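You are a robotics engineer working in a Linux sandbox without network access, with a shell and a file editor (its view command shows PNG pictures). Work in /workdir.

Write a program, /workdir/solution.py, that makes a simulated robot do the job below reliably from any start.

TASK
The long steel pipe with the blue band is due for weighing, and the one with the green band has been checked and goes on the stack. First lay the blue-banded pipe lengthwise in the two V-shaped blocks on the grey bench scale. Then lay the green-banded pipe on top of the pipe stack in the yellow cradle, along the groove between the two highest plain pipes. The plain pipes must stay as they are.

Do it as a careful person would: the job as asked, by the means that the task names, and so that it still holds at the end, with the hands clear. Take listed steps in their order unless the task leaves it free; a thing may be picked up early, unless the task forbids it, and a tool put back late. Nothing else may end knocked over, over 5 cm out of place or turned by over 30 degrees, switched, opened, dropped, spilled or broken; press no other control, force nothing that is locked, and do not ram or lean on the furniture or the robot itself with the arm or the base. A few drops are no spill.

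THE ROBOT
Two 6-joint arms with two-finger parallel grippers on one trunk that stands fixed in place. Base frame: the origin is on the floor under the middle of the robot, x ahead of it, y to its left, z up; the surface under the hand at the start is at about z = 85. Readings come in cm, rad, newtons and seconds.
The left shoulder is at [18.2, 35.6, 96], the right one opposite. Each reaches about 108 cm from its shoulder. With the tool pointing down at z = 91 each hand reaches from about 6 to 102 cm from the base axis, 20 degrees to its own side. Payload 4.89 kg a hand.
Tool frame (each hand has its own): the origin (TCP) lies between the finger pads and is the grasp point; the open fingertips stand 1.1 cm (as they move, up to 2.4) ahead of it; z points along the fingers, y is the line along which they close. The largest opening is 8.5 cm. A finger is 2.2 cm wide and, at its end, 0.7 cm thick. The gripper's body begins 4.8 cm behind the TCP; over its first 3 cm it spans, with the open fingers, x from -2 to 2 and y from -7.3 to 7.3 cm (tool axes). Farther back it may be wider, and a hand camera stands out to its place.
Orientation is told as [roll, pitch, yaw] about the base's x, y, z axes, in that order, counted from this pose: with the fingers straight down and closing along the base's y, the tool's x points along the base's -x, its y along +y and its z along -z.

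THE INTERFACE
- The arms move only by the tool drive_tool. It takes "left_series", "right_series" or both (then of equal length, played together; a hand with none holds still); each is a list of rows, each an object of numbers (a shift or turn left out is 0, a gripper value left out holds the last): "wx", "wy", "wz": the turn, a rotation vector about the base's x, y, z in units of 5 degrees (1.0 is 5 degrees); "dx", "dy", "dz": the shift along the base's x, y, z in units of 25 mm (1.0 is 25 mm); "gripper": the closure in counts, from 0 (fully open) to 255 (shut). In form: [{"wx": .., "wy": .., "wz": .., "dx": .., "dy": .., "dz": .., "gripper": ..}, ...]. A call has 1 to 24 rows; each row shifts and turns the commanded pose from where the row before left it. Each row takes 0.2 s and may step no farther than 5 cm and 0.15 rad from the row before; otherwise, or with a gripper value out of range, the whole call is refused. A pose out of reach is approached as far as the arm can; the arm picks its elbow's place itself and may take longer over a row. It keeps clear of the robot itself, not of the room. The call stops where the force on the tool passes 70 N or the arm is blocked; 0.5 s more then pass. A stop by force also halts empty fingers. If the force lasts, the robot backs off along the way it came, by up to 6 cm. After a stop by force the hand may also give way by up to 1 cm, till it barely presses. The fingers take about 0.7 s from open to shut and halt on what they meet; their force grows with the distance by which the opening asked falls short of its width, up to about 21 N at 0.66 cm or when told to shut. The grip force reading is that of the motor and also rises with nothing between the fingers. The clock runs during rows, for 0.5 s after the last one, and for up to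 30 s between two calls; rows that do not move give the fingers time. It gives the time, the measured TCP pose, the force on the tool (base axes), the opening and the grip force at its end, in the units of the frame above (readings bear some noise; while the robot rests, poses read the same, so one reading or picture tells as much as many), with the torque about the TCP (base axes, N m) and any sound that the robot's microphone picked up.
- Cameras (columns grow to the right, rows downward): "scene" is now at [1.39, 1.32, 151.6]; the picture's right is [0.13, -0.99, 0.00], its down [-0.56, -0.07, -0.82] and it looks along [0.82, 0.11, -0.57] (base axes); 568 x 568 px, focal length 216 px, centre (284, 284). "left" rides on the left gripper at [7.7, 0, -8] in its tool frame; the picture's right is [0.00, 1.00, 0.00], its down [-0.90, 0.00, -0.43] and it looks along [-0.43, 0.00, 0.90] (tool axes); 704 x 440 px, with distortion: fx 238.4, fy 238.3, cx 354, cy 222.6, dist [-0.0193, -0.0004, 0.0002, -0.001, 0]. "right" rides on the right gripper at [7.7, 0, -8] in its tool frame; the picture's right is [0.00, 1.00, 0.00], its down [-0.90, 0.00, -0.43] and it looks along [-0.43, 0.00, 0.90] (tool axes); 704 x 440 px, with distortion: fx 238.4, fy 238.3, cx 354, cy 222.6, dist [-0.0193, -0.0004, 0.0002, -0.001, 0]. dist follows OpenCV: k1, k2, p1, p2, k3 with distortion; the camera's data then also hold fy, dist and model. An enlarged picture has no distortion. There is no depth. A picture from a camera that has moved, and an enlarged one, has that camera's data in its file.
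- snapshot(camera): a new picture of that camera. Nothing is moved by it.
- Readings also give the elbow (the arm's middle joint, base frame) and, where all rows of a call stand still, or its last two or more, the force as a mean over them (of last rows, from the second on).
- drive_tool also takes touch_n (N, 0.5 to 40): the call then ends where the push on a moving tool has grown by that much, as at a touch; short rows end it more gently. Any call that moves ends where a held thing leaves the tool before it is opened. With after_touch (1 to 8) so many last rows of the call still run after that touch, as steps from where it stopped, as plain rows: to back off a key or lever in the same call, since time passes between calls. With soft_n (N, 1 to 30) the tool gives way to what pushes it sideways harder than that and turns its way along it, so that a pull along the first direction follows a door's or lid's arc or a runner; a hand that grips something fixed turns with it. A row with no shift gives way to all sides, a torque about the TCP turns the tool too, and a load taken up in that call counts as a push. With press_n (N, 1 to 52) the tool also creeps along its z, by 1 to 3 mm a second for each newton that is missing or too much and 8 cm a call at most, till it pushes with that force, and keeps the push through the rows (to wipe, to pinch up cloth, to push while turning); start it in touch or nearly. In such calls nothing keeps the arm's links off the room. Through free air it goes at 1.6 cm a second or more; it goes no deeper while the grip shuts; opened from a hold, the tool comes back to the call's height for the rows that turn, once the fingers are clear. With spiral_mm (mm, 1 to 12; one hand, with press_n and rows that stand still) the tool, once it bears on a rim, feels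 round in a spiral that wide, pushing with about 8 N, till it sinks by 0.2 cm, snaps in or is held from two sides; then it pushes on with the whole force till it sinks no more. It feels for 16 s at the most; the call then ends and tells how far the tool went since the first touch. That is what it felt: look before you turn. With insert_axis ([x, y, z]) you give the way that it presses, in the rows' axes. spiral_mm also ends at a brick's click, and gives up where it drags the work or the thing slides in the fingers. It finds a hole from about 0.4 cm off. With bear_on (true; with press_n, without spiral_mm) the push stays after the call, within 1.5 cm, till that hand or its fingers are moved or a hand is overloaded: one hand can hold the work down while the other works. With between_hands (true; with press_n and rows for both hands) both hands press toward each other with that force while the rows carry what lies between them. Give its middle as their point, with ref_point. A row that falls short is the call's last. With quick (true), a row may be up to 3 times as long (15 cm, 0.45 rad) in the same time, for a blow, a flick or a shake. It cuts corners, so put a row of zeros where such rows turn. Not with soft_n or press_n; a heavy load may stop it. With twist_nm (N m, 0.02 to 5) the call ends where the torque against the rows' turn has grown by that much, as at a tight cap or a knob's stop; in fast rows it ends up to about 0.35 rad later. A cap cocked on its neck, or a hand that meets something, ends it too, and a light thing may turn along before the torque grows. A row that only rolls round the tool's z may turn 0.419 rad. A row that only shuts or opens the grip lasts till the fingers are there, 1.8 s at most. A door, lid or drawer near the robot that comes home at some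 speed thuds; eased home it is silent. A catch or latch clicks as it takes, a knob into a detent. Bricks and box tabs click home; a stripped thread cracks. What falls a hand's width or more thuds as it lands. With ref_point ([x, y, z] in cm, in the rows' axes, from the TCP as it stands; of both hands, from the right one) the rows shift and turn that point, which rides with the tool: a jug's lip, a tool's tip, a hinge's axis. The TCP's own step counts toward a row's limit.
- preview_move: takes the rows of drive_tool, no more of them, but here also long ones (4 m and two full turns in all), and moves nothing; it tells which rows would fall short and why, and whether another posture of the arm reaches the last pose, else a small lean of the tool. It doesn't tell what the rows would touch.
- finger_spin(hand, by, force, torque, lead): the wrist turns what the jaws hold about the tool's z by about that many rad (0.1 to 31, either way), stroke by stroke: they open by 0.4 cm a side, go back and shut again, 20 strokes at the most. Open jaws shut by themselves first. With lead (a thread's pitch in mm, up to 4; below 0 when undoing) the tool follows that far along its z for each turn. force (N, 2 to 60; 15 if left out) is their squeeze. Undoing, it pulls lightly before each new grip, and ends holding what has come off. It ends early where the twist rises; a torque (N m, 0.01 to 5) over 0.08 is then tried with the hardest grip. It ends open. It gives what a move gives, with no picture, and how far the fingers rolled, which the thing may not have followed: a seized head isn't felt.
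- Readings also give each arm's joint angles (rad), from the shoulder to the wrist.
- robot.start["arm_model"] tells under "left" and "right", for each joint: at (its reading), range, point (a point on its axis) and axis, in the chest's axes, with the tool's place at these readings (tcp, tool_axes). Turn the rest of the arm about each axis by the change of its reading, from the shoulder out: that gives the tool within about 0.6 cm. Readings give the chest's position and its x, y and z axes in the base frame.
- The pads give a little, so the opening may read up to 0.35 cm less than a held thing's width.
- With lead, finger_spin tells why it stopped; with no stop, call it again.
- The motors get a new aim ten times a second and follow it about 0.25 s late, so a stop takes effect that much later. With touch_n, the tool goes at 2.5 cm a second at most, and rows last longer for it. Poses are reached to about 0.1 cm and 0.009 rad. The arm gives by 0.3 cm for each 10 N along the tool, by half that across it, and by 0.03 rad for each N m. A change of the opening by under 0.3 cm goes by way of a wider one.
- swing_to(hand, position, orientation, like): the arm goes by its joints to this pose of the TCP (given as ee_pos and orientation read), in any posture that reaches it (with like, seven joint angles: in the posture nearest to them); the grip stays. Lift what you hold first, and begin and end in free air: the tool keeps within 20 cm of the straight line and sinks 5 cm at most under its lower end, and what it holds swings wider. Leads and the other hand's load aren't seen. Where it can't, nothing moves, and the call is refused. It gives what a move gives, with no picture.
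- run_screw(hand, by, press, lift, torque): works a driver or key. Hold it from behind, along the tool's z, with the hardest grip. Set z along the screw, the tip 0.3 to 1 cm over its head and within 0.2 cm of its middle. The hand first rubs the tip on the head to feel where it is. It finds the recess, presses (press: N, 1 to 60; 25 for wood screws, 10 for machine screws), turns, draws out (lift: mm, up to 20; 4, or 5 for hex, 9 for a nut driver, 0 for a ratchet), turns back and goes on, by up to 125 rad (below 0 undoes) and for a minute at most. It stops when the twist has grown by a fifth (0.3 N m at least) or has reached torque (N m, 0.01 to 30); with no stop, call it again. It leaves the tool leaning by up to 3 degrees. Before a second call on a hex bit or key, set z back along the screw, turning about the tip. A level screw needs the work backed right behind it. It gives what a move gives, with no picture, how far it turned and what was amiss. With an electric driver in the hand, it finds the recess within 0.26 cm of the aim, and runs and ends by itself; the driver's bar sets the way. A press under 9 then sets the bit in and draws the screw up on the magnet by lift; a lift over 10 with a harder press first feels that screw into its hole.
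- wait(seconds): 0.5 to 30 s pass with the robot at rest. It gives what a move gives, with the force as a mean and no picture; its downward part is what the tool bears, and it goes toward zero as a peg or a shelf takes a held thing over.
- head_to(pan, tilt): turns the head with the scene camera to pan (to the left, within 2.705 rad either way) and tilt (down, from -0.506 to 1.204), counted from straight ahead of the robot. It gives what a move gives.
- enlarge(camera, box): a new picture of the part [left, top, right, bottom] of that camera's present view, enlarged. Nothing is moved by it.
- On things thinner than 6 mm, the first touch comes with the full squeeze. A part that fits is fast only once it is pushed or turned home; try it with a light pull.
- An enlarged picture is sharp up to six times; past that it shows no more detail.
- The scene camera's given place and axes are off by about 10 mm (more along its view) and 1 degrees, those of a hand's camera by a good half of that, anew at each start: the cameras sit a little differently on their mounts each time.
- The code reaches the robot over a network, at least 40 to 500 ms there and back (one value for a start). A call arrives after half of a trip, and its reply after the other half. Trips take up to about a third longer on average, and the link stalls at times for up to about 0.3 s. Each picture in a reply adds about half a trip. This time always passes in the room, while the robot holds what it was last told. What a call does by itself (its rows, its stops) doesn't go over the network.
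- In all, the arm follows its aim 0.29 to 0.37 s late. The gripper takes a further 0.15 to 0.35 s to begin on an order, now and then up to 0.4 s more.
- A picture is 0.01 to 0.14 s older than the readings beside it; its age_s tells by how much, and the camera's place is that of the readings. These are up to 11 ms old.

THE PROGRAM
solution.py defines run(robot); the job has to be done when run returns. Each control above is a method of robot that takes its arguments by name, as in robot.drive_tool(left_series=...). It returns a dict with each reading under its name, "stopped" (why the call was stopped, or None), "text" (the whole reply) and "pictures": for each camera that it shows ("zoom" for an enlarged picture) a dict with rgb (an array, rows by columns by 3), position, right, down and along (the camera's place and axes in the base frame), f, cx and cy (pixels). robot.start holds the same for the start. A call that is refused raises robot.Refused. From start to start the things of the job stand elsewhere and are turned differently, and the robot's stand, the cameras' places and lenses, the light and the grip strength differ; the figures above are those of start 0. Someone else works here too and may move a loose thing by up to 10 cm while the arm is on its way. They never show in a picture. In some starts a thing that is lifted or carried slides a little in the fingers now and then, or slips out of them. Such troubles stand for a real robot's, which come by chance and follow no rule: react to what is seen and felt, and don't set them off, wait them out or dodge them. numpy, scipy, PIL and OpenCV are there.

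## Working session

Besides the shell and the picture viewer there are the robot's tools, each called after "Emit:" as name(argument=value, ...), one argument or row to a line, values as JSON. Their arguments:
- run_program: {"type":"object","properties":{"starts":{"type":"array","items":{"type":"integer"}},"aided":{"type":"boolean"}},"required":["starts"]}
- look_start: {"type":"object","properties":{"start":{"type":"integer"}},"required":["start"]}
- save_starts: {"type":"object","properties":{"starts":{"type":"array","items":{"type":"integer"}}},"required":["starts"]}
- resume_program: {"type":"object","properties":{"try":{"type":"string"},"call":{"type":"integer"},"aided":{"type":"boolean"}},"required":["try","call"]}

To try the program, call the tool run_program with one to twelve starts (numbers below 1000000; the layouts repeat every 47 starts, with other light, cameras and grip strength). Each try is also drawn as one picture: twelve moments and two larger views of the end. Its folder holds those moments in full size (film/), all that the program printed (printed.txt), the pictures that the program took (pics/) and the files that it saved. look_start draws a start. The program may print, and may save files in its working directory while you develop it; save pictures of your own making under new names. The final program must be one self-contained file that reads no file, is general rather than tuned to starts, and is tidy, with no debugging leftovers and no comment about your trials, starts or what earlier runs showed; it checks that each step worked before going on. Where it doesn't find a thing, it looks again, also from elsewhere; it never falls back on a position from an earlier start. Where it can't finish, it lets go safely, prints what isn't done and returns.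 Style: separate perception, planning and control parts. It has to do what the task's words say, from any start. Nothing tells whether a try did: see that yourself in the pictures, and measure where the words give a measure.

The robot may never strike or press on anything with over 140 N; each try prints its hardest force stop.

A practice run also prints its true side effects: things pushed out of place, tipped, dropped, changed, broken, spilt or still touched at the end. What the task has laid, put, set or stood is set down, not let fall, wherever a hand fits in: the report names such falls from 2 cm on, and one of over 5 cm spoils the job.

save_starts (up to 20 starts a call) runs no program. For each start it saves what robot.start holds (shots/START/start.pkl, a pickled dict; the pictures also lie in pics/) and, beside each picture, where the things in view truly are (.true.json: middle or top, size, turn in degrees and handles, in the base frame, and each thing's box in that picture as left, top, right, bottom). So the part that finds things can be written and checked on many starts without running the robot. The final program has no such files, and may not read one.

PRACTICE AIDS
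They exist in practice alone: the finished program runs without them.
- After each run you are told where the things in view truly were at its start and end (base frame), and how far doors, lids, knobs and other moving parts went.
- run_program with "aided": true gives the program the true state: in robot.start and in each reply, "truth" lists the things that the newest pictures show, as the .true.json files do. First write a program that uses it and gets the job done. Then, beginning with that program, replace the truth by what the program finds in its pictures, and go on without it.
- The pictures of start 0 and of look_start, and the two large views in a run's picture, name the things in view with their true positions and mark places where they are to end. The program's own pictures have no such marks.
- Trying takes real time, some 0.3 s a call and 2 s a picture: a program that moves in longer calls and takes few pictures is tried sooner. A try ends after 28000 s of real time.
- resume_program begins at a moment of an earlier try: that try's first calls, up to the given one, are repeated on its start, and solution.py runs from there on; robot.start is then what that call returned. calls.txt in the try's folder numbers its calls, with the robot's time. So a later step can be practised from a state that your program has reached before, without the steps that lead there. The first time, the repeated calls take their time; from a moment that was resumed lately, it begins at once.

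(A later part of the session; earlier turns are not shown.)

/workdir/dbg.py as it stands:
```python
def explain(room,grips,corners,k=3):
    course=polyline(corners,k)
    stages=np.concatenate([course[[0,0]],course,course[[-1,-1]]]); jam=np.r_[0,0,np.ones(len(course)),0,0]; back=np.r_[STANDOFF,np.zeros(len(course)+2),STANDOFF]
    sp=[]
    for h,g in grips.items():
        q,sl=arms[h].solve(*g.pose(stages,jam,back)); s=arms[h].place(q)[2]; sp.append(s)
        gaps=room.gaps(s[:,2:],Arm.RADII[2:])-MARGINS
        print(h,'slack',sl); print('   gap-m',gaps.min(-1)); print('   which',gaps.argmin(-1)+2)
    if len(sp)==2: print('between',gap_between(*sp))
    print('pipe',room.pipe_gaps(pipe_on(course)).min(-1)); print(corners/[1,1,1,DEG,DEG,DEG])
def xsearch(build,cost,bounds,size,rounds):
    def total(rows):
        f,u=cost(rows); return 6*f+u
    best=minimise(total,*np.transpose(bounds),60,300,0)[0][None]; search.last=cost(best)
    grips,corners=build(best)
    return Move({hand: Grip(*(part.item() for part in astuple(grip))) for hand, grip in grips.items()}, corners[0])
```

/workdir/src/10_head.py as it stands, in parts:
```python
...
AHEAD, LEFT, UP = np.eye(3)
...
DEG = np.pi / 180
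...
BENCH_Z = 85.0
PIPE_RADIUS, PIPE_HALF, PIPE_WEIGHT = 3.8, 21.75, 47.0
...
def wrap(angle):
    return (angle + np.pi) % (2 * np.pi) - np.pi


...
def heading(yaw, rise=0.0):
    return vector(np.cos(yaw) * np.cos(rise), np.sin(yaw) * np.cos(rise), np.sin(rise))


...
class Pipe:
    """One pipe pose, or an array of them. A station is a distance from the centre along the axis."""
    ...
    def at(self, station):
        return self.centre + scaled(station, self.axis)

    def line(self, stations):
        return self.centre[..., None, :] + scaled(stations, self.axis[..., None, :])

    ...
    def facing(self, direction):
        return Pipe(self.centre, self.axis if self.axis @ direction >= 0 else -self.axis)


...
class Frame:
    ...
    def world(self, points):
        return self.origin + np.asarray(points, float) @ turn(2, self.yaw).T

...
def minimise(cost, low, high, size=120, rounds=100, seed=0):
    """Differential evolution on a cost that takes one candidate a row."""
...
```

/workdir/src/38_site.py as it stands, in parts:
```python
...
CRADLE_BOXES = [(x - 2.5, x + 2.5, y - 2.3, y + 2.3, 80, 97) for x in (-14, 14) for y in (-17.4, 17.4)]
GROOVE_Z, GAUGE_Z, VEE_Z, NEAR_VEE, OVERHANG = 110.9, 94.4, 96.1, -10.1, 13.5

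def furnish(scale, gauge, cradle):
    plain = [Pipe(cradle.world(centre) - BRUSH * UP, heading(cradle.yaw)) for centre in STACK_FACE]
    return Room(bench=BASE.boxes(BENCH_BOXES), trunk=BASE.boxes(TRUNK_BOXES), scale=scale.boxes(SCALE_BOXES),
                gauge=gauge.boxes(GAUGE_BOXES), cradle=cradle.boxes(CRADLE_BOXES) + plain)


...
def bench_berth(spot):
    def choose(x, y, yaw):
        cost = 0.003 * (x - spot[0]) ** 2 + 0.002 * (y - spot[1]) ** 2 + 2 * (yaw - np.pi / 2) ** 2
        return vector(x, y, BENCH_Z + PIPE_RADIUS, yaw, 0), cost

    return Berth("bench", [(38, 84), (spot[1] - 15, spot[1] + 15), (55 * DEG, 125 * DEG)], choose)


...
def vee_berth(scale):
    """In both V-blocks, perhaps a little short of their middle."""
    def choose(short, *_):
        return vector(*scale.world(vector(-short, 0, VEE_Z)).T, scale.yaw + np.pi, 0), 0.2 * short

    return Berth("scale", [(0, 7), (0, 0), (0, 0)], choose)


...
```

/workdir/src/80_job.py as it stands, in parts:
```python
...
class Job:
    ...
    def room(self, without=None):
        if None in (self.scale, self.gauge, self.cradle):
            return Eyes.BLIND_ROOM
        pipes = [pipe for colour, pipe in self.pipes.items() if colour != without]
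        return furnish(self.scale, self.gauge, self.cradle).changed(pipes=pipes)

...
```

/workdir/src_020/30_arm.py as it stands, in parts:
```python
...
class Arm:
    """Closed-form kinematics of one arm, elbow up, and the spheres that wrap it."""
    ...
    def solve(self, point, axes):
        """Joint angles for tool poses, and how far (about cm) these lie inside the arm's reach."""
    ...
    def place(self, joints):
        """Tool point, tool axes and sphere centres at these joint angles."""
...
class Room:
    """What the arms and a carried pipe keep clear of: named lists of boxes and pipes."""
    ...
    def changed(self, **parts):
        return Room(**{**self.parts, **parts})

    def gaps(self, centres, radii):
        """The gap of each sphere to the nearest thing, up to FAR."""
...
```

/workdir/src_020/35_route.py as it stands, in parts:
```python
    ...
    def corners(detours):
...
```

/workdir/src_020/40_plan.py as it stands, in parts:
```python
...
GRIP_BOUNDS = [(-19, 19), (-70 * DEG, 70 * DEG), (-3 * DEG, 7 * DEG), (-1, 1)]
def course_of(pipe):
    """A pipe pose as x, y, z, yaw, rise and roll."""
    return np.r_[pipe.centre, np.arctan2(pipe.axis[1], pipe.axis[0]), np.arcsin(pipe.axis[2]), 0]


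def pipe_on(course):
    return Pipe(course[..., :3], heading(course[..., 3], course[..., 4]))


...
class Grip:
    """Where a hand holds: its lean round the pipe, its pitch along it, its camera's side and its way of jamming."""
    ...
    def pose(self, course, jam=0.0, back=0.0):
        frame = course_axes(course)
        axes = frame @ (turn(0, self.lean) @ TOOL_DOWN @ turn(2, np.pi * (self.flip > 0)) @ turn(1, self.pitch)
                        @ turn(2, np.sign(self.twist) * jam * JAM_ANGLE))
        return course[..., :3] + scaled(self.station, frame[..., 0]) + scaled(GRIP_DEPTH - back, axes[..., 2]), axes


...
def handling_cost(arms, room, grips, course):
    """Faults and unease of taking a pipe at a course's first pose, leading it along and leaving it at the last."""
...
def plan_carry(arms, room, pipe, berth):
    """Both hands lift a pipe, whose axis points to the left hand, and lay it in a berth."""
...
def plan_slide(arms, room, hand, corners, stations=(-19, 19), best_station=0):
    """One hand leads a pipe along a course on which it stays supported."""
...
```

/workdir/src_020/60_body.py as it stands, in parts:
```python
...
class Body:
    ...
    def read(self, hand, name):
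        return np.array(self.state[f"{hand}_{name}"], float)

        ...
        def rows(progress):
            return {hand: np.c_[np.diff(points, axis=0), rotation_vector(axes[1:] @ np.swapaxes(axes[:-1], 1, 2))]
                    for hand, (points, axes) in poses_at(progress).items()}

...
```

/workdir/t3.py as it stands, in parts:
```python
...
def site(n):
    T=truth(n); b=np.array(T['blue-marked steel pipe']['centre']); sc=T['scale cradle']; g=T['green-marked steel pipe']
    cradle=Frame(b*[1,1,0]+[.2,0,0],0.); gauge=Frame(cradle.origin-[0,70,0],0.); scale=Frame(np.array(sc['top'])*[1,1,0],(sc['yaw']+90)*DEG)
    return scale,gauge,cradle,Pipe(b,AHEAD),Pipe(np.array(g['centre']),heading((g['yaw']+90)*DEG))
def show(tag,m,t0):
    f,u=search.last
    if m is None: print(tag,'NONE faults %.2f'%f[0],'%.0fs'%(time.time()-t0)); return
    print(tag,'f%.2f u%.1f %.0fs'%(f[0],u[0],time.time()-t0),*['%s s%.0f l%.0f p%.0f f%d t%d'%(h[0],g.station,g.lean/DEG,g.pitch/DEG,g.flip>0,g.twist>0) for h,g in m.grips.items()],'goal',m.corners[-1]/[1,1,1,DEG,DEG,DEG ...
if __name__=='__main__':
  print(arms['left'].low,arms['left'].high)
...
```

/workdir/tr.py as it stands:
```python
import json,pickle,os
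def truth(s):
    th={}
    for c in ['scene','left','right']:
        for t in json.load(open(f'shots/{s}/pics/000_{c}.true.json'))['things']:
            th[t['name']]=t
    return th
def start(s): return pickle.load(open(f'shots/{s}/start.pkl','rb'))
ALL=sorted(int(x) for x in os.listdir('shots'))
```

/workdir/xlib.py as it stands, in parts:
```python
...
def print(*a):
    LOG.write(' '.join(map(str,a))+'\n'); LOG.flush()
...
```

```bash
cd /workdir; cat >> src/40_plan.py <<'E'


def plan_prop(pipe, scale, span=26.0):
    """The course of a pipe that lies beyond the scale, axis towards the robot: its near part goes into the far V-block."""
    def leaning(foot, yaw, height):
        rise = np.arcsin((height - BENCH_Z - PIPE_RADIUS) / span)
        centre = foot + PIPE_HALF * heading(yaw, rise)
        return np.r_[centre[:2], BENCH_Z + PIPE_RADIUS * np.cos(rise) + PIPE_HALF * np.sin(rise), yaw, rise, 0]

    start, foot = course_of(pipe), scale.world([FAR_VEE + span, 0, 0])
    yaw = start[3] + wrap(scale.yaw + np.pi - start[3])
    return np.array([start, leaning(pipe.at(-PIPE_HALF), start[3], VEE_Z + 3.5), leaning(foot, yaw, VEE_Z + 3.5),
                     leaning(foot, yaw, VEE_Z + 0.3)])
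E
sed -i 's/GROOVE_Z, GAUGE_Z, VEE_Z, NEAR_VEE, OVERHANG = 110.9, 94.4, 96.1, -10.1, 13.5/GROOVE_Z, GAUGE_Z, VEE_Z, NEAR_VEE, FAR_VEE, OVERHANG = 110.9, 94.4, 96.1, -10.1, 13.0, 13.5/' src/38_site.py
cat > t8.py <<'E'
exec(open('t3.py').read().split("if __name__")[0]); exec(open('dbg.py').read())
scale,gauge,cradle,blue,green=site(40); room=furnish(scale,gauge,cradle)
spot=np.array([47,2.]); green=green.facing([-1,1,0])
r=room.changed(b=[blue,Pipe(np.r_[spot,88.8],LEFT)])
for span in (30,27,25):
    t0=time.time(); c=plan_prop(green,scale,span); m=plan_slide(arms,r,'right',c,(8,19),18); show('prop',m,t0)
    if span==27: explain(r,m.grips,m.corners,2)
    t0=time.time(); m=plan_carry(arms,r,pipe_on(c[-1]),bench_berth([73,2])); show('park',m,t0)
    if span==27: explain(r,m.grips,m.corners,2)
t0=time.time(); show('T2',plan_carry(arms,room.changed(g=[pipe_on(m.corners[-1])]),Pipe(np.r_[spot,88.8],LEFT),vee_berth(scale)),t0)
E
python t8.py
```

```text
prop f1.08 u1.3 0s r s15 l-5 p2 f1 t1 goal [ 78.3 -52.7  94.2 177.   14.7   0. ] z [88.8 96.4 96.4 94.2]
park f6.61 u6.4 8s l s19 l49 p-3 f1 t1 r s-6 l32 p-3 f1 t0 goal [ 66.4  -2.   88.8  62.5   0.  -34.8] z [ 94.2  98.8 100.1 100.1  88.8]
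prop f0.97 u1.9 0s r s13 l27 p7 f1 t1 goal [ 75.5 -52.6  94.8 177.   16.3   0. ] z [88.8 97.2 97.2 94.8]
right slack [9.3 9.2 9.2 9.5 6.9 9.1 8.4 8.4 8.5 8.5 8.6]
   gap-m [ 0.6 -1.  -0.9  2.9  3.5  3.5  3.5  2.5  1.9  3.5  3.5]
   which [26 23 16 23  2  2  2 24 21  2  2]
pipe [-0.   0.3  0.5  0.5  0.5  0.  -1.5]
[[ 79.7 -45.2  88.8 162.   -0.    0. ]
 [ 81.4 -45.8  97.2 162.   23.6   0. ]
 [ 76.4 -52.7  97.2 177.   23.6   0. ]
 [ 75.5 -52.6  94.8 177.   16.3   0. ]]
park f4.74 u6.2 8s l s19 l52 p-3 f1 t1 r s-7 l30 p-2 f1 t0 goal [ 66.1  -1.6  88.8  64.1   0.  -32.7] z [ 94.8 100.4 100.4  99.4  88.8]
left slack [-0.3 -3.5 -3.5 -3.5 -3.5  2.5  1.9  3.5  5.6  7.5  9.   9.   4.5]
   gap-m [ 3.5 -0.  -0.   2.7  3.5  3.5  3.5  3.5  3.5  1.9  0.   0.   2.4]
   which [ 2 11 11 11  2  2  2  2  2 16  7  7  7]
right slack [ 5.   8.3  8.3  8.1  7.3  5.4  9.4 10.5 10.5 10.5 10.5 10.1 10. ]
   gap-m [3.5 3.5 3.5 3.5 3.5 3.5 3.5 3.5 3.5 3.5 1.5 1.5 3.5]
   which [ 2  2  2  2  2  2  2  2  2  2 25 25  2]
between [ 3.   4.7  4.8  3.9  3.   9.8 13.6 13.6 12.2 12.2 12.2 12.2 12.5]
pipe [-1.5  1.1  3.6  2.4  5.2  2.9  5.1  3.9  0.5]
[[ 75.5 -52.6  94.8 177.   16.3   0. ]
 [ 75.2 -51.6 100.4 177.   16.3   0. ]
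 [ 73.2 -26.5 100.4 120.5   8.2 -16.4]
 [ 66.1  -1.6  99.4  64.1   0.  -32.7]
 [ 66.1  -1.6  88.8  64.1   0.  -32.7]]
prop f0.96 u1.9 0s r s13 l27 p7 f1 t1 goal [ 73.7 -52.5  95.2 177.   17.7   0. ] z [88.8 97.8 97.8 95.2]
park f3.57 u7.3 8s l s19 l54 p-3 f1 t0 r s-6 l39 p-2 f1 t1 goal [ 69.3  -3.6  88.8 122.    0.  -62.3] z [ 95.2 102.4 102.4  98.3  88.8]
T2 f0.00 u3.6 4s l s19 l3 p-0 f1 t1 r s-8 l-3 p-0 f1 t0 goal [ 56.2 -51.6  96.1 177.    0.   29.1] z [ 88.8  95.2 100.1 100.1  96.1]
```

```bash
cd /workdir; python - <<'E'
p='src/40_plan.py'; s=open(p).read()
s=s[:s.index('def plan_prop')]+'''def plan_swing(pipe, gauge):
    """The course of a pipe behind the gauge, axis towards the robot: its near end is raised and swung onto the gauge's bed."""
    def leaning(foot, yaw, rise):
        centre = foot + PIPE_HALF * heading(yaw, rise)
        return np.r_[centre[:2], BENCH_Z + PIPE_RADIUS * np.cos(rise) + PIPE_HALF * np.sin(rise), yaw, rise, 0]

    start, yaw = course_of(pipe), gauge.yaw + SWUNG_YAW
    yaw = start[3] + wrap(yaw - start[3])
    foot = gauge.world([SWUNG_X, -5.5, 0]) - SWUNG_SPAN * heading(yaw)
    return np.array([start, leaning(pipe.at(-PIPE_HALF), start[3], 0.3), leaning(foot, yaw, 0.3),
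                     leaning(foot, yaw, 2.0 / SWUNG_SPAN)])
'''
open(p,'w').write(s)
E
sed -i 's/NEAR_VEE, FAR_VEE, OVERHANG = 110.9, 94.4, 96.1, -10.1, 13.0, 13.5/NEAR_VEE, OVERHANG = 110.9, 94.4, 96.1, -10.1, 13.5/' src/38_site.py
cat > t8.py <<'E'
exec(open('t3.py').read().split("if __name__")[0]); exec(open('dbg.py').read())
scale,gauge,cradle,blue,green=site(40); room=furnish(scale,gauge,cradle)
spot=np.array([47,2.]); green=green.facing([-1,1,0])
r=room.changed(b=[blue,Pipe(np.r_[spot,88.8],LEFT)])
c=course_of(green)
for st in range(19,4,-1):
    def cost(rows):
        g={'right':Grip(np.full((len(rows),1),st),*rows.T[...,None])}
        return handling_cost(arms,r,g,np.tile(np.array([c,c+[0,0,3,0,0,0]]),(len(rows),1,1))[:,[0,1,0]])[0]
    b,f=minimise(cost,*np.transpose(GRIP_BOUNDS[1:]+[(-1,1)]),40,30)
    g=Grip(st,*b); s=arms['right'].place(arms['right'].solve(*g.pose(np.array([c,c]),np.array([0,1])))[0])[2]
    print(st,'%.2f'%f,b[:2]/DEG,b[2:]>0,{k:Room(p=p).gaps(s[:,13:],Arm.RADII[13:]).min(0)[4:].round(1).tolist() for k,p in r.parts.items() if k in('gauge','scale')})
for SWUNG_YAW,SWUNG_X,SWUNG_SPAN in ((130*DEG,9,24),(125*DEG,9,24)):
    t0=time.time(); c=plan_swing(green,gauge); m=plan_slide(arms,r,'right',c,(8,19),18); show('swing',m,t0)
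    explain(r,m.grips,m.corners,2); print(pipe_on(c[-1]).line(np.array([-21.75,21.75])))
    t0=time.time(); m=plan_carry(arms,r,pipe_on(c[-1]),bench_berth([73,2])); show('park',m,t0)
E
python t8.py
```

```text
19 1.03 [-6.6 -3. ] [ True False] {'scale': [6.0, 1.899999976158142, 6.0, -0.5, 6.0, 0.4000000059604645, 1.399999976158142, 6.0, 1.399999976158142, 6.0], 'gauge': [1.2999999523162842, 6.0, -0.5, 6.0, 0.4000000059604645, 6.0, 6.0, 0.20000000298023224, 6.0, 0.10000000149011612]}
18 1.45 [-9.4 -3. ] [ True False] {'scale': [6.0, 1.5, 6.0, -0.8999999761581421, 6.0, 0.10000000149011612, 1.2999999523162842, 6.0, 1.2000000476837158, 6.0], 'gauge': [1.399999976158142, 6.0, -0.8999999761581421, 6.0, -0.10000000149011612, 6.0, 6.0, 0.5, 6.0, 0.30000001192092896]}
17 1.35 [-7.8  7. ] [ True  True] {'scale': [6.0, 1.7000000476837158, 6.0, -0.800000011920929, 6.0, -0.0, 1.0, 6.0, 1.399999976158142, 6.0], 'gauge': [1.2999999523162842, 6.0, -0.800000011920929, 6.0, 0.10000000149011612, 6.0, 6.0, 0.4000000059604645, 6.0, 0.4000000059604645]}
16 1.19 [-6.2  7. ] [ True  True] {'scale': [6.0, 1.7999999523162842, 6.0, -0.6000000238418579, 6.0, -0.30000001192092896, 0.699999988079071, 6.0, 1.100000023841858, 6.0], 'gauge': [1.2999999523162842, 6.0, -0.6000000238418579, 6.0, 0.4000000059604645, 6.0, 6.0, 0.4000000059604645, 6.0, 0.4000000059604645]}
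15 1.10 [-5.6 -2.4] [ True  True] {'scale': [6.0, 1.899999976158142, 6.0, -0.6000000238418579, 6.0, -0.6000000238418579, 0.4000000059604645, 6.0, 0.699999988079071, 6.0], 'gauge': [1.2000000476837158, 6.0, -0.6000000238418579, 6.0, 0.699999988079071, 6.0, 6.0, 0.800000011920929, 6.0, 0.4000000059604645]}
14 1.23 [10.  7.] [ True  True] {'scale': [6.0, 1.399999976158142, 6.0, 0.8999999761581421, 6.0, -0.699999988079071, -0.20000000298023224, 6.0, 0.20000000298023224, 6.0], 'gauge': [-0.0, 6.0, -0.5, 6.0, 0.5, 6.0, 6.0, 1.2000000476837158, 6.0, 0.800000011920929]}
13 0.96 [33.5 -3. ] [False  True] {'scale': [4.099999904632568, 6.0, 2.200000047683716, 6.0, 0.699999988079071, 6.0, 6.0, -0.0, 6.0, -0.4000000059604645], 'gauge': [6.0, 0.20000000298023224, 6.0, -0.4000000059604645, 6.0, 0.699999988079071, 2.4000000953674316, 6.0, 2.799999952316284, 6.0]}
12 1.05 [34.2  7. ] [False  True] {'scale': [4.099999904632568, 6.0, 2.0999999046325684, 6.0, 0.699999988079071, 6.0, 6.0, -0.4000000059604645, 5.900000095367432, -0.5], 'gauge': [5.900000095367432, 0.20000000298023224, 6.0, -0.5, 6.0, 1.0, 2.9000000953674316, 6.0, 3.0, 6.0]}
11 1.08 [35.   0.8] [False  True] {'scale': [3.9000000953674316, 6.0, 1.7999999523162842, 6.0, 0.6000000238418579, 6.0, 6.0, -0.5, 5.699999809265137, -0.5], 'gauge': [6.0, 0.10000000149011612, 6.0, -0.5, 6.0, 1.2999999523162842, 3.0999999046325684, 6.0, 2.299999952316284, 6.0]}
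10 1.04 [35.6 -2. ] [ True False] {'scale': [6.0, 3.700000047683716, 6.0, 1.600000023841858, 6.0, 0.5, -0.5, 6.0, -0.5, 6.0], 'gauge': [0.5, 6.0, -0.5, 6.0, 1.399999976158142, 6.0, 6.0, 2.799999952316284, 6.0, 3.5]}
9 1.11 [34.8 -3. ] [ True False] {'scale': [6.0, 3.4000000953674316, 6.0, 1.2999999523162842, 6.0, 0.5, -0.30000001192092896, 6.0, -0.6000000238418579, 6.0], 'gauge': [0.10000000149011612, 6.0, -0.30000001192092896, 6.0, 1.399999976158142, 6.0, 6.0, 1.7999999523162842, 6.0, 3.0999999046325684]}
8 1.25 [15.6 -3. ] [ True False] {'scale': [6.0, 0.699999988079071, 6.0, -0.699999988079071, 6.0, -0.699999988079071, 0.699999988079071, 6.0, -0.699999988079071, 6.0], 'gauge': [1.899999976158142, 6.0, -0.30000001192092896, 6.0, 0.30000001192092896, 6.0, 6.0, 0.5, 6.0, 1.7999999523162842]}
7 1.23 [15.5 -3. ] [ True False] {'scale': [6.0, 0.800000011920929, 6.0, -0.4000000059604645, 6.0, 0.20000000298023224, 1.600000023841858, 6.0, 0.30000001192092896, 6.0], 'gauge': [1.7999999523162842, 6.0, -0.699999988079071, 6.0, -0.699999988079071, 6.0, 6.0, -0.5, 6.0, 0.8999999761581421]}
6 1.43 [-20.3   2.7] [ True False] {'scale': [6.0, -0.20000000298023224, 6.0, 0.0, 6.0, 1.2000000476837158, 2.700000047683716, 6.0, 1.399999976158142, 6.0], 'gauge': [4.900000095367432, 6.0, 2.5999999046325684, 6.0, 0.30000001192092896, 6.0, 6.0, -0.8999999761581421, 6.0, -0.20000000298023224]}
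5 1.55 [-3.7  7. ] [ True False] {'scale': [6.0, 1.600000023841858, 6.0, 1.399999976158142, 6.0, 2.0999999046325684, 3.4000000953674316, 6.0, 2.0, 6.0], 'gauge': [3.700000047683716, 6.0, 1.2000000476837158, 6.0, -1.0, 6.0, 6.0, -0.699999988079071, 6.0, -1.0]}
swing f1.08 u1.3 0s r s15 l-5 p2 f1 t1 goal [ 86.5 -37.3  90.6 130.    4.8   0. ] z [88.8 95.1 95.1 90.6]
right slack [10.4 10.4 10.4 10.4 10.4 10.1  9.8 10.1 10.3 10.3 10.3]
   gap-m [ 2.5 -1.1 -0.8  1.5  3.5  3.5  3.5  3.5  2.   1.8  3.5]
   which [26 22 20 26  2  2  2  2 23 23  2]
pipe [-0.   0.4  0.5  0.5  0.5  0.5  0. ]
[[ 79.7 -45.2  88.8 162.   -0.    0. ]
 [ 80.6 -45.5  95.1 162.   17.2   0. ]
 [ 87.1 -38.   95.1 130.   17.2   0. ]
 [ 86.5 -37.3  90.6 130.    4.8   0. ]]
[[100.4 -53.9  88.8]
 [ 72.6 -20.7  92.4]]
park f4.73 u6.4 9s l s19 l-34 p7 f0 t1 r s-11 l-18 p-0 f1 t0 goal [ 68.9  -2.5  88.8 120.4   0.   21.6] z [90.6 93.7 94.2 94.2 88.8]
swing f1.08 u1.3 0s r s15 l-5 p2 f1 t1 goal [ 86.3 -37.4  90.6 125.    4.8   0. ] z [88.8 95.1 95.1 90.6]
right slack [10.4 10.4 10.4 10.4 10.4 10.1  9.8 10.1 10.3 10.3 10.3]
   gap-m [ 2.5 -1.1 -0.8  1.5  3.5  3.5  3.5  3.5  2.   1.8  3.5]
   which [26 20 20 26  2  2  2 26 23 23  2]
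pipe [-0.   0.4  0.5  0.5  0.5  0.5  0. ]
[[ 79.7 -45.2  88.8 162.   -0.    0. ]
 [ 80.6 -45.5  95.1 162.   17.2   0. ]
 [ 86.8 -38.1  95.1 125.   17.2   0. ]
 [ 86.3 -37.4  90.6 125.    4.8   0. ]]
[[ 98.8 -55.2  88.8]
 [ 73.9 -19.7  92.4]]
park f2.68 u5.1 14s l s19 l-29 p7 f0 t1 r s-12 l-14 p-0 f1 t0 goal [ 68.8  -2.5  88.8 120.    0.   16.9] z [90.6 93.6 93.8 93.8 88.8]
```

```bash
cd /workdir; python - <<'E'
p='src/40_plan.py'; s=open(p).read()
s=s[:s.index('def plan_swing')]+'''def plan_swing(pipe, gauge):
    """The course of a pipe beyond the gauge, axis towards the robot: raise its near end, and drag it across the bed."""
    def leaning(pipe, yaw, rise):
        centre = pipe.at(-PIPE_HALF) + PIPE_HALF * heading(yaw, rise)
        return np.r_[centre[:2], BENCH_Z + PIPE_RADIUS * np.cos(rise) + PIPE_HALF * np.sin(rise), yaw, rise, 0]

    across = Pipe(gauge.world([SX, SY, BED_Z + PIPE_RADIUS]), heading(gauge.yaw + SYAW))
    first, last = course_of(pipe), course_of(across)
    last[3] = first[3] + wrap(last[3] - first[3])
    return np.array([first, leaning(pipe, first[3], 0.3), leaning(across, last[3], 0.3), leaning(across, last[3], 0.13), last])
'''
open(p,'w').write(s)
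E
cat > t8.py <<'E'
exec(open('t3.py').read().split("if __name__")[0]); exec(open('dbg.py').read())
scale,gauge,cradle,blue,green=site(40); room=furnish(scale,gauge,cradle)
spot=np.array([47,2.]); green=green.facing([-1,1,0]); BED_Z=87
r=room.changed(b=[blue,Pipe(np.r_[spot,88.8],LEFT)])
for SYAW,SX,SY in ((112*DEG,7,0),(108*DEG,6.5,1),(115*DEG,6.5,1)):
    t0=time.time(); c=plan_swing(green,gauge); m=plan_slide(arms,r,'right',c,(17,19),19); show('swing',m,t0)
    explain(r,m.grips,m.corners,2); print(pipe_on(c[-1]).line(np.array([-21.75,21.75])))
    t0=time.time(); m=plan_carry(arms,r,pipe_on(c[-1]),bench_berth([73,2])); show('park',m,t0)
    t0=time.time(); m=plan_carry(arms,room,pipe_on(c[-1]),bench_berth(spot)); show('T3',m,t0)
E
python t8.py
```

```text
swing f1.03 u1.3 0s r s19 l-7 p-3 f1 t0 goal [ 83.  -30.   90.8 112.    0.    0. ] z [88.8 95.1 95.1 91.6 90.8]
right slack [10.4 10.4 10.4 10.4 10.4 10.  10.  10.2 10.4 10.5 10.5 10.5 10.5]
   gap-m [ 1.6 -1.  -0.9  1.4  3.5  3.5  3.5  3.5  3.5  3.2  3.   2.   3.5]
   which [16 20 20 24  2  2  2  2 24 24 21 21  2]
pipe [-0.   0.4  0.5  0.5  0.5  0.5  0.   0.   0. ]
[[ 79.7 -45.2  88.8 162.   -0.    0. ]
 [ 80.6 -45.5  95.1 162.   17.2   0. ]
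 [ 83.4 -30.9  95.1 112.   17.2   0. ]
 [ 83.1 -30.2  91.6 112.    7.4   0. ]
 [ 83.  -30.   90.8 112.    0.    0. ]]
[[ 91.1 -50.2  90.8]
 [ 74.9  -9.8  90.8]]
park f0.00 u2.0 4s l s13 l-29 p-0 f0 t1 r s-13 l-29 p0 f0 t0 goal [72.3 -0.  88.8 90.   0.  32.4] z [90.8 94.9 95.  93.9 88.8]
T3 f0.00 u1.5 4s l s19 l-15 p1 f0 t1 r s-19 l-9 p-0 f1 t0 goal [46.3  6.3 88.8 94.2  0.  12.3] z [90.8 96.7 95.7 92.3 88.8]
swing f1.03 u1.5 0s r s19 l-7 p-3 f1 t0 goal [ 82.5 -29.   90.8 108.    0.    0. ] z [88.8 95.1 95.1 91.6 90.8]
right slack [10.4 10.4 10.4 10.4 10.4 10.  10.  10.3 10.4 10.5 10.5 10.5 10.5]
   gap-m [ 1.6 -1.  -0.9  1.4  3.5  3.5  3.5  3.5  2.7  2.2  2.1  1.2  3.5]
   which [16 19 20 24  2  2  2  2 24 24 21 21  2]
pipe [-0.   0.4  0.5  0.5  0.5  0.5  0.   0.   0. ]
[[ 79.7 -45.2  88.8 162.   -0.    0. ]
 [ 80.6 -45.5  95.1 162.   17.2   0. ]
 [ 82.8 -29.9  95.1 108.   17.2   0. ]
 [ 82.6 -29.2  91.6 108.    7.4   0. ]
 [ 82.5 -29.   90.8 108.    0.    0. ]]
[[ 89.2 -49.7  90.8]
 [ 75.8  -8.3  90.8]]
park f0.00 u1.9 4s l s13 l-30 p0 f1 t1 r s-13 l-30 p0 f1 t0 goal [73.2 -0.  88.8 90.   0.  33. ] z [90.8 95.  95.1 93.4 88.8]
T3 f0.00 u1.5 4s l s19 l-13 p-1 f1 t1 r s-19 l-7 p-0 f1 t0 goal [46.6  5.8 88.8 95.   0.   9.9] z [90.8 97.1 95.7 92.3 88.8]
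swing f1.03 u1.3 0s r s19 l-7 p-3 f1 t0 goal [ 82.5 -29.   90.8 115.    0.    0. ] z [88.8 95.1 95.1 91.6 90.8]
right slack [10.4 10.4 10.4 10.4 10.4 10.1 10.  10.2 10.4 10.5 10.5 10.5 10.5]
   gap-m [ 1.6 -1.  -0.9  1.4  3.5  3.5  3.5  3.5  3.5  3.5  3.3  3.1  3.5]
   which [16 19 20 24  2  2  2  2  2  2 25 25  2]
pipe [-0.   0.4  0.5  0.5  0.5  0.5  0.   0.   0. ]
[[ 79.7 -45.2  88.8 162.   -0.    0. ]
 [ 80.6 -45.5  95.1 162.   17.2   0. ]
 [ 82.9 -29.9  95.1 115.   17.2   0. ]
 [ 82.6 -29.2  91.6 115.    7.4   0. ]
 [ 82.5 -29.   90.8 115.    0.    0. ]]
[[ 91.7 -48.7  90.8]
 [ 73.3  -9.3  90.8]]
park f0.00 u1.9 4s l s13 l-28 p-0 f1 t1 r s-13 l-28 p-0 f0 t0 goal [71.9 -0.  88.8 90.   0.  31.5] z [90.8 94.3 94.7 93.5 88.8]
T3 f0.00 u1.4 4s l s19 l-11 p1 f0 t1 r s-19 l-5 p0 f1 t0 goal [46.6  5.6 88.8 94.8  0.   7.9] z [90.8 96.5 95.5 92.3 88.8]
```

```bash
cd /workdir; ls; wc -l src/*.py; cat mk.sh; cat final.py
```

```text
a.py
clean_020.py
data
dbg.py
dev.py
e1.py
e2.py
e3.py
final.py
geo.py
hold.py
kin.py
last.sh
lib.py
mk.sh
mont.py
moved.py
pics
runs
shots
slips.py
solution.py
src
src_020
start0
surv.py
t1.py
t2.py
t3.py
t4.py
t5.py
t6.py
t7.py
t8.py
tr.py
x_depth.py
xlib.py
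  161 src/10_head.py
  135 src/20_view.py
  137 src/25_find.py
  120 src/30_arm.py
   70 src/35_route.py
   70 src/38_site.py
  175 src/40_plan.py
   92 src/60_body.py
  208 src/65_hold.py
   62 src/70_eyes.py
  237 src/80_job.py
 1467 total
#!/bin/bash
cat src/[0-9]*.py dev.py $1 > solution.py
import glob,re,ast
parts=[]
for f in sorted(glob.glob('/workdir/src/[0-9]*.py')):
    lines=[l for l in open(f).read().split('\n') if not re.match(r'\s*(trace\(|keep\(|log\(|report\(|log_move\(|find_pipe\.last|self\.last|search\.last)',l)]
    parts.append('\n'.join(lines).strip('\n'))
s='\n\n\n'.join(parts)+'\n'
tree=ast.parse(s)
open('/workdir/solution.py','w').write(s)
import builtins
names={n.id for n in ast.walk(tree) if isinstance(n,ast.Name) and isinstance(n.ctx,ast.Load)}|{n.attr for n in ast.walk(tree) if isinstance(n,ast.Attribute)}
defs={n.name for n in ast.walk(tree) if isinstance(n,(ast.FunctionDef,ast.ClassDef))}|{n.id for n in ast.walk(tree) if isinstance(n,ast.Name) and isinstance(n.ctx,ast.Store)}
args={n.arg for n in ast.walk(tree) if isinstance(n,ast.arg)}
imps={a.asname or a.name for n in ast.walk(tree) if isinstance(n,(ast.Import,ast.ImportFrom)) for a in n.names}
exc={n.name for n in ast.walk(tree) if isinstance(n,ast.ExceptHandler)}
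loads={n.id for n in ast.walk(tree) if isinstance(n,ast.Name) and isinstance(n.ctx,ast.Load)}
print('lines',s.count('\n'),'longest',max(map(len,s.split('\n'))))
print('unused',sorted((defs|imps)-names-{'_','run','__init__'}))
print('undefined',sorted(loads-defs-args-imps-exc-set(dir(builtins))))
```

```bash
cd /workdir; cat src/10_head.py; cat src/40_plan.py
```

```text
"""Lays the blue-banded pipe in the scale's V-blocks, then the green-banded one on the stack.

A pipe is too heavy for a plain pinch. Each hand therefore shuts its jaws on it from above and
turns them about the tool axis until they jam, as a pipe wrench does; the two hands turn opposite
ways, so that their torques cancel. On its way each pipe is set down on the bench once to change
the grip, and where only one arm reaches, that arm slides it along its rest.

Lengths are in cm, angles in rad, forces in N and torques in N m, all in the base frame.
"""
from dataclasses import astuple, dataclass

import cv2
import numpy as np
from scipy.optimize import least_squares
from scipy.spatial.transform import Rotation

HANDS = ("left", "right")
AHEAD, LEFT, UP = np.eye(3)
TOOL_DOWN = np.diag([-1.0, 1.0, -1.0])
DEG = np.pi / 180

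CAMERA_PLACE = np.array([7.7, 0.0, -8.0])
CLEAR_SIGHT = 14 * DEG

BENCH_Z = 85.0
PIPE_RADIUS, PIPE_HALF, PIPE_WEIGHT = 3.8, 21.75, 47.0
BAND_STATION = 17.7
STACK_FACE = [(0, side * 3.85 * row, 110.9 - 6.57 * row) for row in (1, 2, 3) for side in (-1, 1)]


class Trouble(Exception):
    """A step did not work; the job looks again and starts it anew."""


# ======================================================================================
# Geometry
# ======================================================================================

def dot(a, b):
    return np.sum(a * b, axis=-1)


def norm(a):
    return np.sqrt(dot(a, a))


def unit(a):
    return a / norm(a)[..., None]


def vector(*parts):
    return np.stack(np.broadcast_arrays(*parts), axis=-1).astype(float)


def scaled(amount, direction):
    return np.asarray(amount)[..., None] * direction


def apply(rotation, point):
    return dot(rotation, np.asarray(point)[..., None, :])


def turn(axis, angle):
    """Rotation matrices about the coordinate axis 0, 1 or 2."""
    angle = np.asarray(angle, float)
    i, j = (axis + 1) % 3, (axis + 2) % 3
    matrix = np.zeros(angle.shape + (3, 3))
    matrix[..., axis, axis] = 1
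    matrix[..., i, i] = matrix[..., j, j] = np.cos(angle)
    matrix[..., j, i] = np.sin(angle)
    matrix[..., i, j] = -np.sin(angle)
    return matrix


def rotation_vector(matrix):
    return Rotation.from_matrix(matrix).as_rotvec()


def wrap(angle):
    return (angle + np.pi) % (2 * np.pi) - np.pi


def ramp(value, zero, one):
    return np.clip((value - zero) / (one - zero), 0, 1)


def heading(yaw, rise=0.0):
    return vector(np.cos(yaw) * np.cos(rise), np.sin(yaw) * np.cos(rise), np.sin(rise))


def grid(*spans):
    return vector(*np.meshgrid(*spans, indexing="ij")).reshape(-1, len(spans))


@dataclass
class Pipe:
    """One pipe pose, or an array of them. A station is a distance from the centre along the axis."""
    centre: np.ndarray
    axis: np.ndarray

    def at(self, station):
        return self.centre + scaled(station, self.axis)

    def line(self, stations):
        return self.centre[..., None, :] + scaled(stations, self.axis[..., None, :])

    def frame(self):
        side = unit(np.cross(UP, self.axis))
        return np.stack([self.axis, side, np.cross(self.axis, side)], axis=-1)

    def extent(self):
        return self.centre, self.frame(), np.array([PIPE_HALF, PIPE_RADIUS, PIPE_RADIUS])

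    def facing(self, direction):
        return Pipe(self.centre, self.axis if self.axis @ direction >= 0 else -self.axis)


@dataclass
class Frame:
    """Where a fixture stands on the bench, and how it is turned."""
    origin: np.ndarray
    yaw: float

    def world(self, points):
        return self.origin + np.asarray(points, float) @ turn(2, self.yaw).T

    def local(self, points):
        return (points - self.origin) @ turn(2, self.yaw)

    def boxes(self, extents):
        return [Box(self, *np.reshape(extent, (3, 2)).T) for extent in extents]


@dataclass
class Box:
    frame: Frame
    low: np.ndarray
    high: np.ndarray

    def extent(self):
        return self.frame.world((self.low + self.high) / 2), turn(2, self.frame.yaw), (self.high - self.low) / 2


def minimise(cost, low, high, size=120, rounds=100, seed=0):
    """Differential evolution on a cost that takes one candidate a row."""
    rng = np.random.default_rng(seed)
    low, high = np.array(low, float), np.array(high, float)
    pool = rng.uniform(low, high, (6 * size, len(low)))
    costs = cost(pool)
    keep = np.argsort(costs)[:size]
    pool, costs = pool[keep], costs[keep]
    for _ in range(rounds):
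        good = pool[np.argsort(costs)[rng.integers(size // 5, size=size)]]
        spread = pool[rng.permutation(size)] - pool[rng.permutation(size)]
        trial = pool + rng.uniform(0.4, 0.9, (size, 1)) * (good - pool + spread)
        trial = np.clip(np.where(rng.random(pool.shape) < 0.85, trial, pool), low, high)
        trial_costs = cost(trial)
        better = trial_costs < costs
        pool[better], costs[better] = trial[better], trial_costs[better]
    return pool[np.argmin(costs)], costs.min()



# ======================================================================================
# Planning: grips and the ways of a pipe
# ======================================================================================

GRIP_DEPTH, JAM_ANGLE, STANDOFF = 0.9, 23 * DEG, 7.5
MARGINS = np.r_[np.full(11, 2.5), np.full(6, 1.2), np.full(8, 0.55)]
GRIP_BOUNDS = [(-19, 19), (-70 * DEG, 70 * DEG), (-3 * DEG, 7 * DEG), (-1, 1)]


def course_of(pipe):
    """A pipe pose as x, y, z, yaw, rise and roll."""
    return np.r_[pipe.centre, np.arctan2(pipe.axis[1], pipe.axis[0]), np.arcsin(pipe.axis[2]), 0]


def pipe_on(course):
    return Pipe(course[..., :3], heading(course[..., 3], course[..., 4]))


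def course_axes(course):
    return turn(2, course[..., 3]) @ turn(1, -course[..., 4]) @ turn(0, course[..., 5])


@dataclass
class Grip:
    """Where a hand holds: its lean round the pipe, its pitch along it, its camera's side and its way of jamming."""
    station: float
    lean: float
    pitch: float
    flip: float
    twist: float

    def pose(self, course, jam=0.0, back=0.0):
        frame = course_axes(course)
        axes = frame @ (turn(0, self.lean) @ TOOL_DOWN @ turn(2, np.pi * (self.flip > 0)) @ turn(1, self.pitch)
                        @ turn(2, np.sign(self.twist) * jam * JAM_ANGLE))
        return course[..., :3] + scaled(self.station, frame[..., 0]) + scaled(GRIP_DEPTH - back, axes[..., 2]), axes


@dataclass
class Move:
    """Grips, the corners of the pipe's course, and by how many cm they fall short of the safety margins."""
    grips: dict
    corners: np.ndarray
    faults: float

    def doable(self):
        return self.faults < 0.7


def handling_cost(arms, room, grips, course):
    """Faults and unease of taking a pipe at a course's first pose, leading it along and leaving it at the last."""
    stages = np.concatenate([course[:, [0, 0]], course, course[:, [-1, -1]]], axis=1)
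    jam, back = np.r_[0, 0, np.ones(course.shape[1]), 0, 0], np.r_[STANDOFF, np.zeros(course.shape[1] + 2), STANDOFF]
    faults, unease, spheres = 0, 0, []
    for hand, grip in grips.items():
        joints, slack = arms[hand].solve(*grip.pose(stages, jam, back))
        spheres.append(arms[hand].place(joints)[2])
        gaps = room.gaps(spheres[-1][..., 2:, :], Arm.RADII[2:])
        faults += (shortfall(slack, 1.2).max(-1) + shortfall(gaps, MARGINS).max((-1, -2))
                   + shortfall(gap_between(spheres[-1], spheres[-1], Arm.INNER, Arm.OUTER), 0.5).max(-1)
                   + shortfall(1.2, np.abs(np.diff(joints, axis=1))).max((-1, -2)))
        leans = grip.lean + course[..., 5]
        unease += (0.15 * shortfall(slack, 5).max(-1) + 0.5 * shortfall(gaps[:, [1, -2], 11:], 2.0).max(-1).sum(-1)
                   + 0.8 * (leans ** 2).max(-1) + 30 * grip.pitch[:, 0] ** 2)
    if len(spheres) == 2:
        between = gap_between(*spheres).min(-1)
        faults, unease = faults + shortfall(between, 0.8), unease + 0.15 * shortfall(between, 3)
    return faults, unease


def search(build, cost, bounds, size, rounds):
    """The move with the least faults, and among those the least uneasy one."""
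    def total(rows):
        faults, unease = cost(rows)
        return 6 * faults + unease

    found = []
    for seed in range(3):
        found.append(minimise(total, *np.transpose(bounds), size, rounds, seed))
        best = min(found, key=lambda result: result[1])[0][None]
        faults = cost(best)[0][0]
        if faults < 0.1 or faults > 3 and seed > 0:
            break
    search.last = cost(best)
    grips, corners = build(best)
    return Move({hand: Grip(*(part.item() for part in astuple(grip))) for hand, grip in grips.items()}, corners[0], faults)


def first_sound(moves):
    """The first of some moves that has no faults, else the one with the least."""
    seen = []
    for move in moves:
        if move.faults < 0.1:
            return move
        seen.append(move)
    return min(seen, key=lambda move: move.faults)


def plan_carry(arms, room, pipe, berth):
    """Both hands lift a pipe, whose axis points to the left hand, and lay it in a berth."""
    start = course_of(pipe)
    beside_berth = room.changed(**dict.fromkeys(["bench", berth.support], []))

    def build(rows):
        left, right, (twist, roll), choice, slant, (lift, drop), detour = np.split(rows.T, [4, 8, 10, 13, 15, 17])
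        grips = {"left": Grip(*left[..., None], twist[:, None]), "right": Grip(*right[..., None], -twist[:, None])}
        goal = np.c_[berth.choose(*choice)[0], roll]
        goal[:, 3] = start[3] + wrap(goal[:, 3] - start[3])
        up = start + scaled(lift, vector(*slant, 1, 0, 0, 0))
        over = goal + scaled(drop, np.r_[UP, 0, 0, 0])
        via = (up + over) / 2 + np.insert(detour, 4, 0, axis=0).T
        return grips, np.stack(np.broadcast_arrays(start, up, via, over, goal), axis=1)

    def cost(rows):
        grips, corners = build(rows)
        course = polyline(corners, 6)[:, np.r_[0, 2, 6:19, 22, 24]]
        faults, unease = handling_cost(arms, room, grips, course[:, ::2])
        gaps = room.pipe_gaps(pipe_on(course))
        faults += shortfall(gaps[:, 2:-2], 2.1).max((-1, -2))
        for end, beside in ((0, 1), (-1, -2)):
            raised = course[:, beside, 2:3] - course[:, end, 2:3]
            faults += shortfall(gaps[:, beside], np.minimum(gaps[:, end], 1.0) - 0.1).max(-1)
            unease += 1.5 * shortfall(gaps[:, beside], np.minimum(gaps[:, end] + 0.5 * raised, 2)).max(-1)
        room_left = beside_berth.pipe_gaps(pipe_on(corners[:, -1])).min(-1)
        left, right = grips.values()
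        share = (np.maximum(left.station, -right.station) / np.maximum(left.station - right.station, 1))[:, 0]
        faults += shortfall(room_left, 1.0) + 20 * shortfall(0.85, share)
        unease += (berth.choose(*rows.T[10:13])[1] + 8 * (share - 0.5) ** 2 + 0.8 * (left.lean - right.lean)[:, 0] ** 2
                   + 0.3 * shortfall(room_left, 3) + 0.2 * shortfall(gaps[:, 2:-2], 4).max((-1, -2))
                   + 0.003 * ((course[:, 2:-2, 2] - BENCH_Z) ** 2).mean(-1)
                   + 0.06 * (corners[..., 2].max(-1) - BENCH_Z) + np.abs(rows[:, 13:]) @ [0.3, 0.3, 0, 0, 0.02, 0.02, 0, 0.3, 0.3])
        return faults, unease

    bounds = ([(0, 19.3)] + GRIP_BOUNDS[1:] + [(-19.3, 0)] + GRIP_BOUNDS[1:] + [(-1, 1), (-1.1, 1.1)] + berth.bounds
              + [(-0.7, 0.7), (-0.7, 0.7), (3, 18), (3, 18), (-25, 12), (-20, 20), (-8, 15), (-0.7, 0.7), (-0.4, 0.4)])
    return search(build, cost, bounds, 70, 260)


def plan_slide(arms, room, hand, corners, stations=(-19, 19), best_station=0):
    """One hand leads a pipe along a course on which it stays supported."""
    course = polyline(corners, 4)

    def build(rows):
        return {hand: Grip(*rows.T[..., None])}, corners[None]

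    def cost(rows):
        faults, unease = handling_cost(arms, room, build(rows)[0], np.tile(course, (len(rows), 1, 1)))
        return faults, unease + 0.003 * (rows[:, 0] - best_station) ** 2

    return search(build, cost, [stations] + GRIP_BOUNDS[1:] + [(-1, 1)], 40, 30)


def plan_ramp(pipe, scale, home):
    """The course of a pipe that leans in the near V-block: level it, and push it over and into the far one."""
    def through_vee(centre_x, rise):
        axis = heading(scale.yaw, rise)
        return course_of(Pipe(scale.world([NEAR_VEE, 0, VEE_Z]) + (centre_x - NEAR_VEE) * axis, axis))

    centre_x = NEAR_VEE + (pipe.centre - scale.world([NEAR_VEE, 0, VEE_Z])) @ pipe.axis
    return np.array([course_of(pipe), through_vee(centre_x, 0.07), through_vee(-9, 0.07), through_vee(-7, 0),
                     course_of(home)])


def plan_swing(pipe, gauge):
    """The course of a pipe beyond the gauge, axis towards the robot: raise its near end, and drag it across the bed."""
    def leaning(pipe, yaw, rise):
        centre = pipe.at(-PIPE_HALF) + PIPE_HALF * heading(yaw, rise)
        return np.r_[centre[:2], BENCH_Z + PIPE_RADIUS * np.cos(rise) + PIPE_HALF * np.sin(rise), yaw, rise, 0]

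    across = Pipe(gauge.world([SX, SY, BED_Z + PIPE_RADIUS]), heading(gauge.yaw + SYAW))
    first, last = course_of(pipe), course_of(across)
    last[3] = first[3] + wrap(last[3] - first[3])
    return np.array([first, leaning(pipe, first[3], 0.3), leaning(across, last[3], 0.3), leaning(across, last[3], 0.13), last])
```

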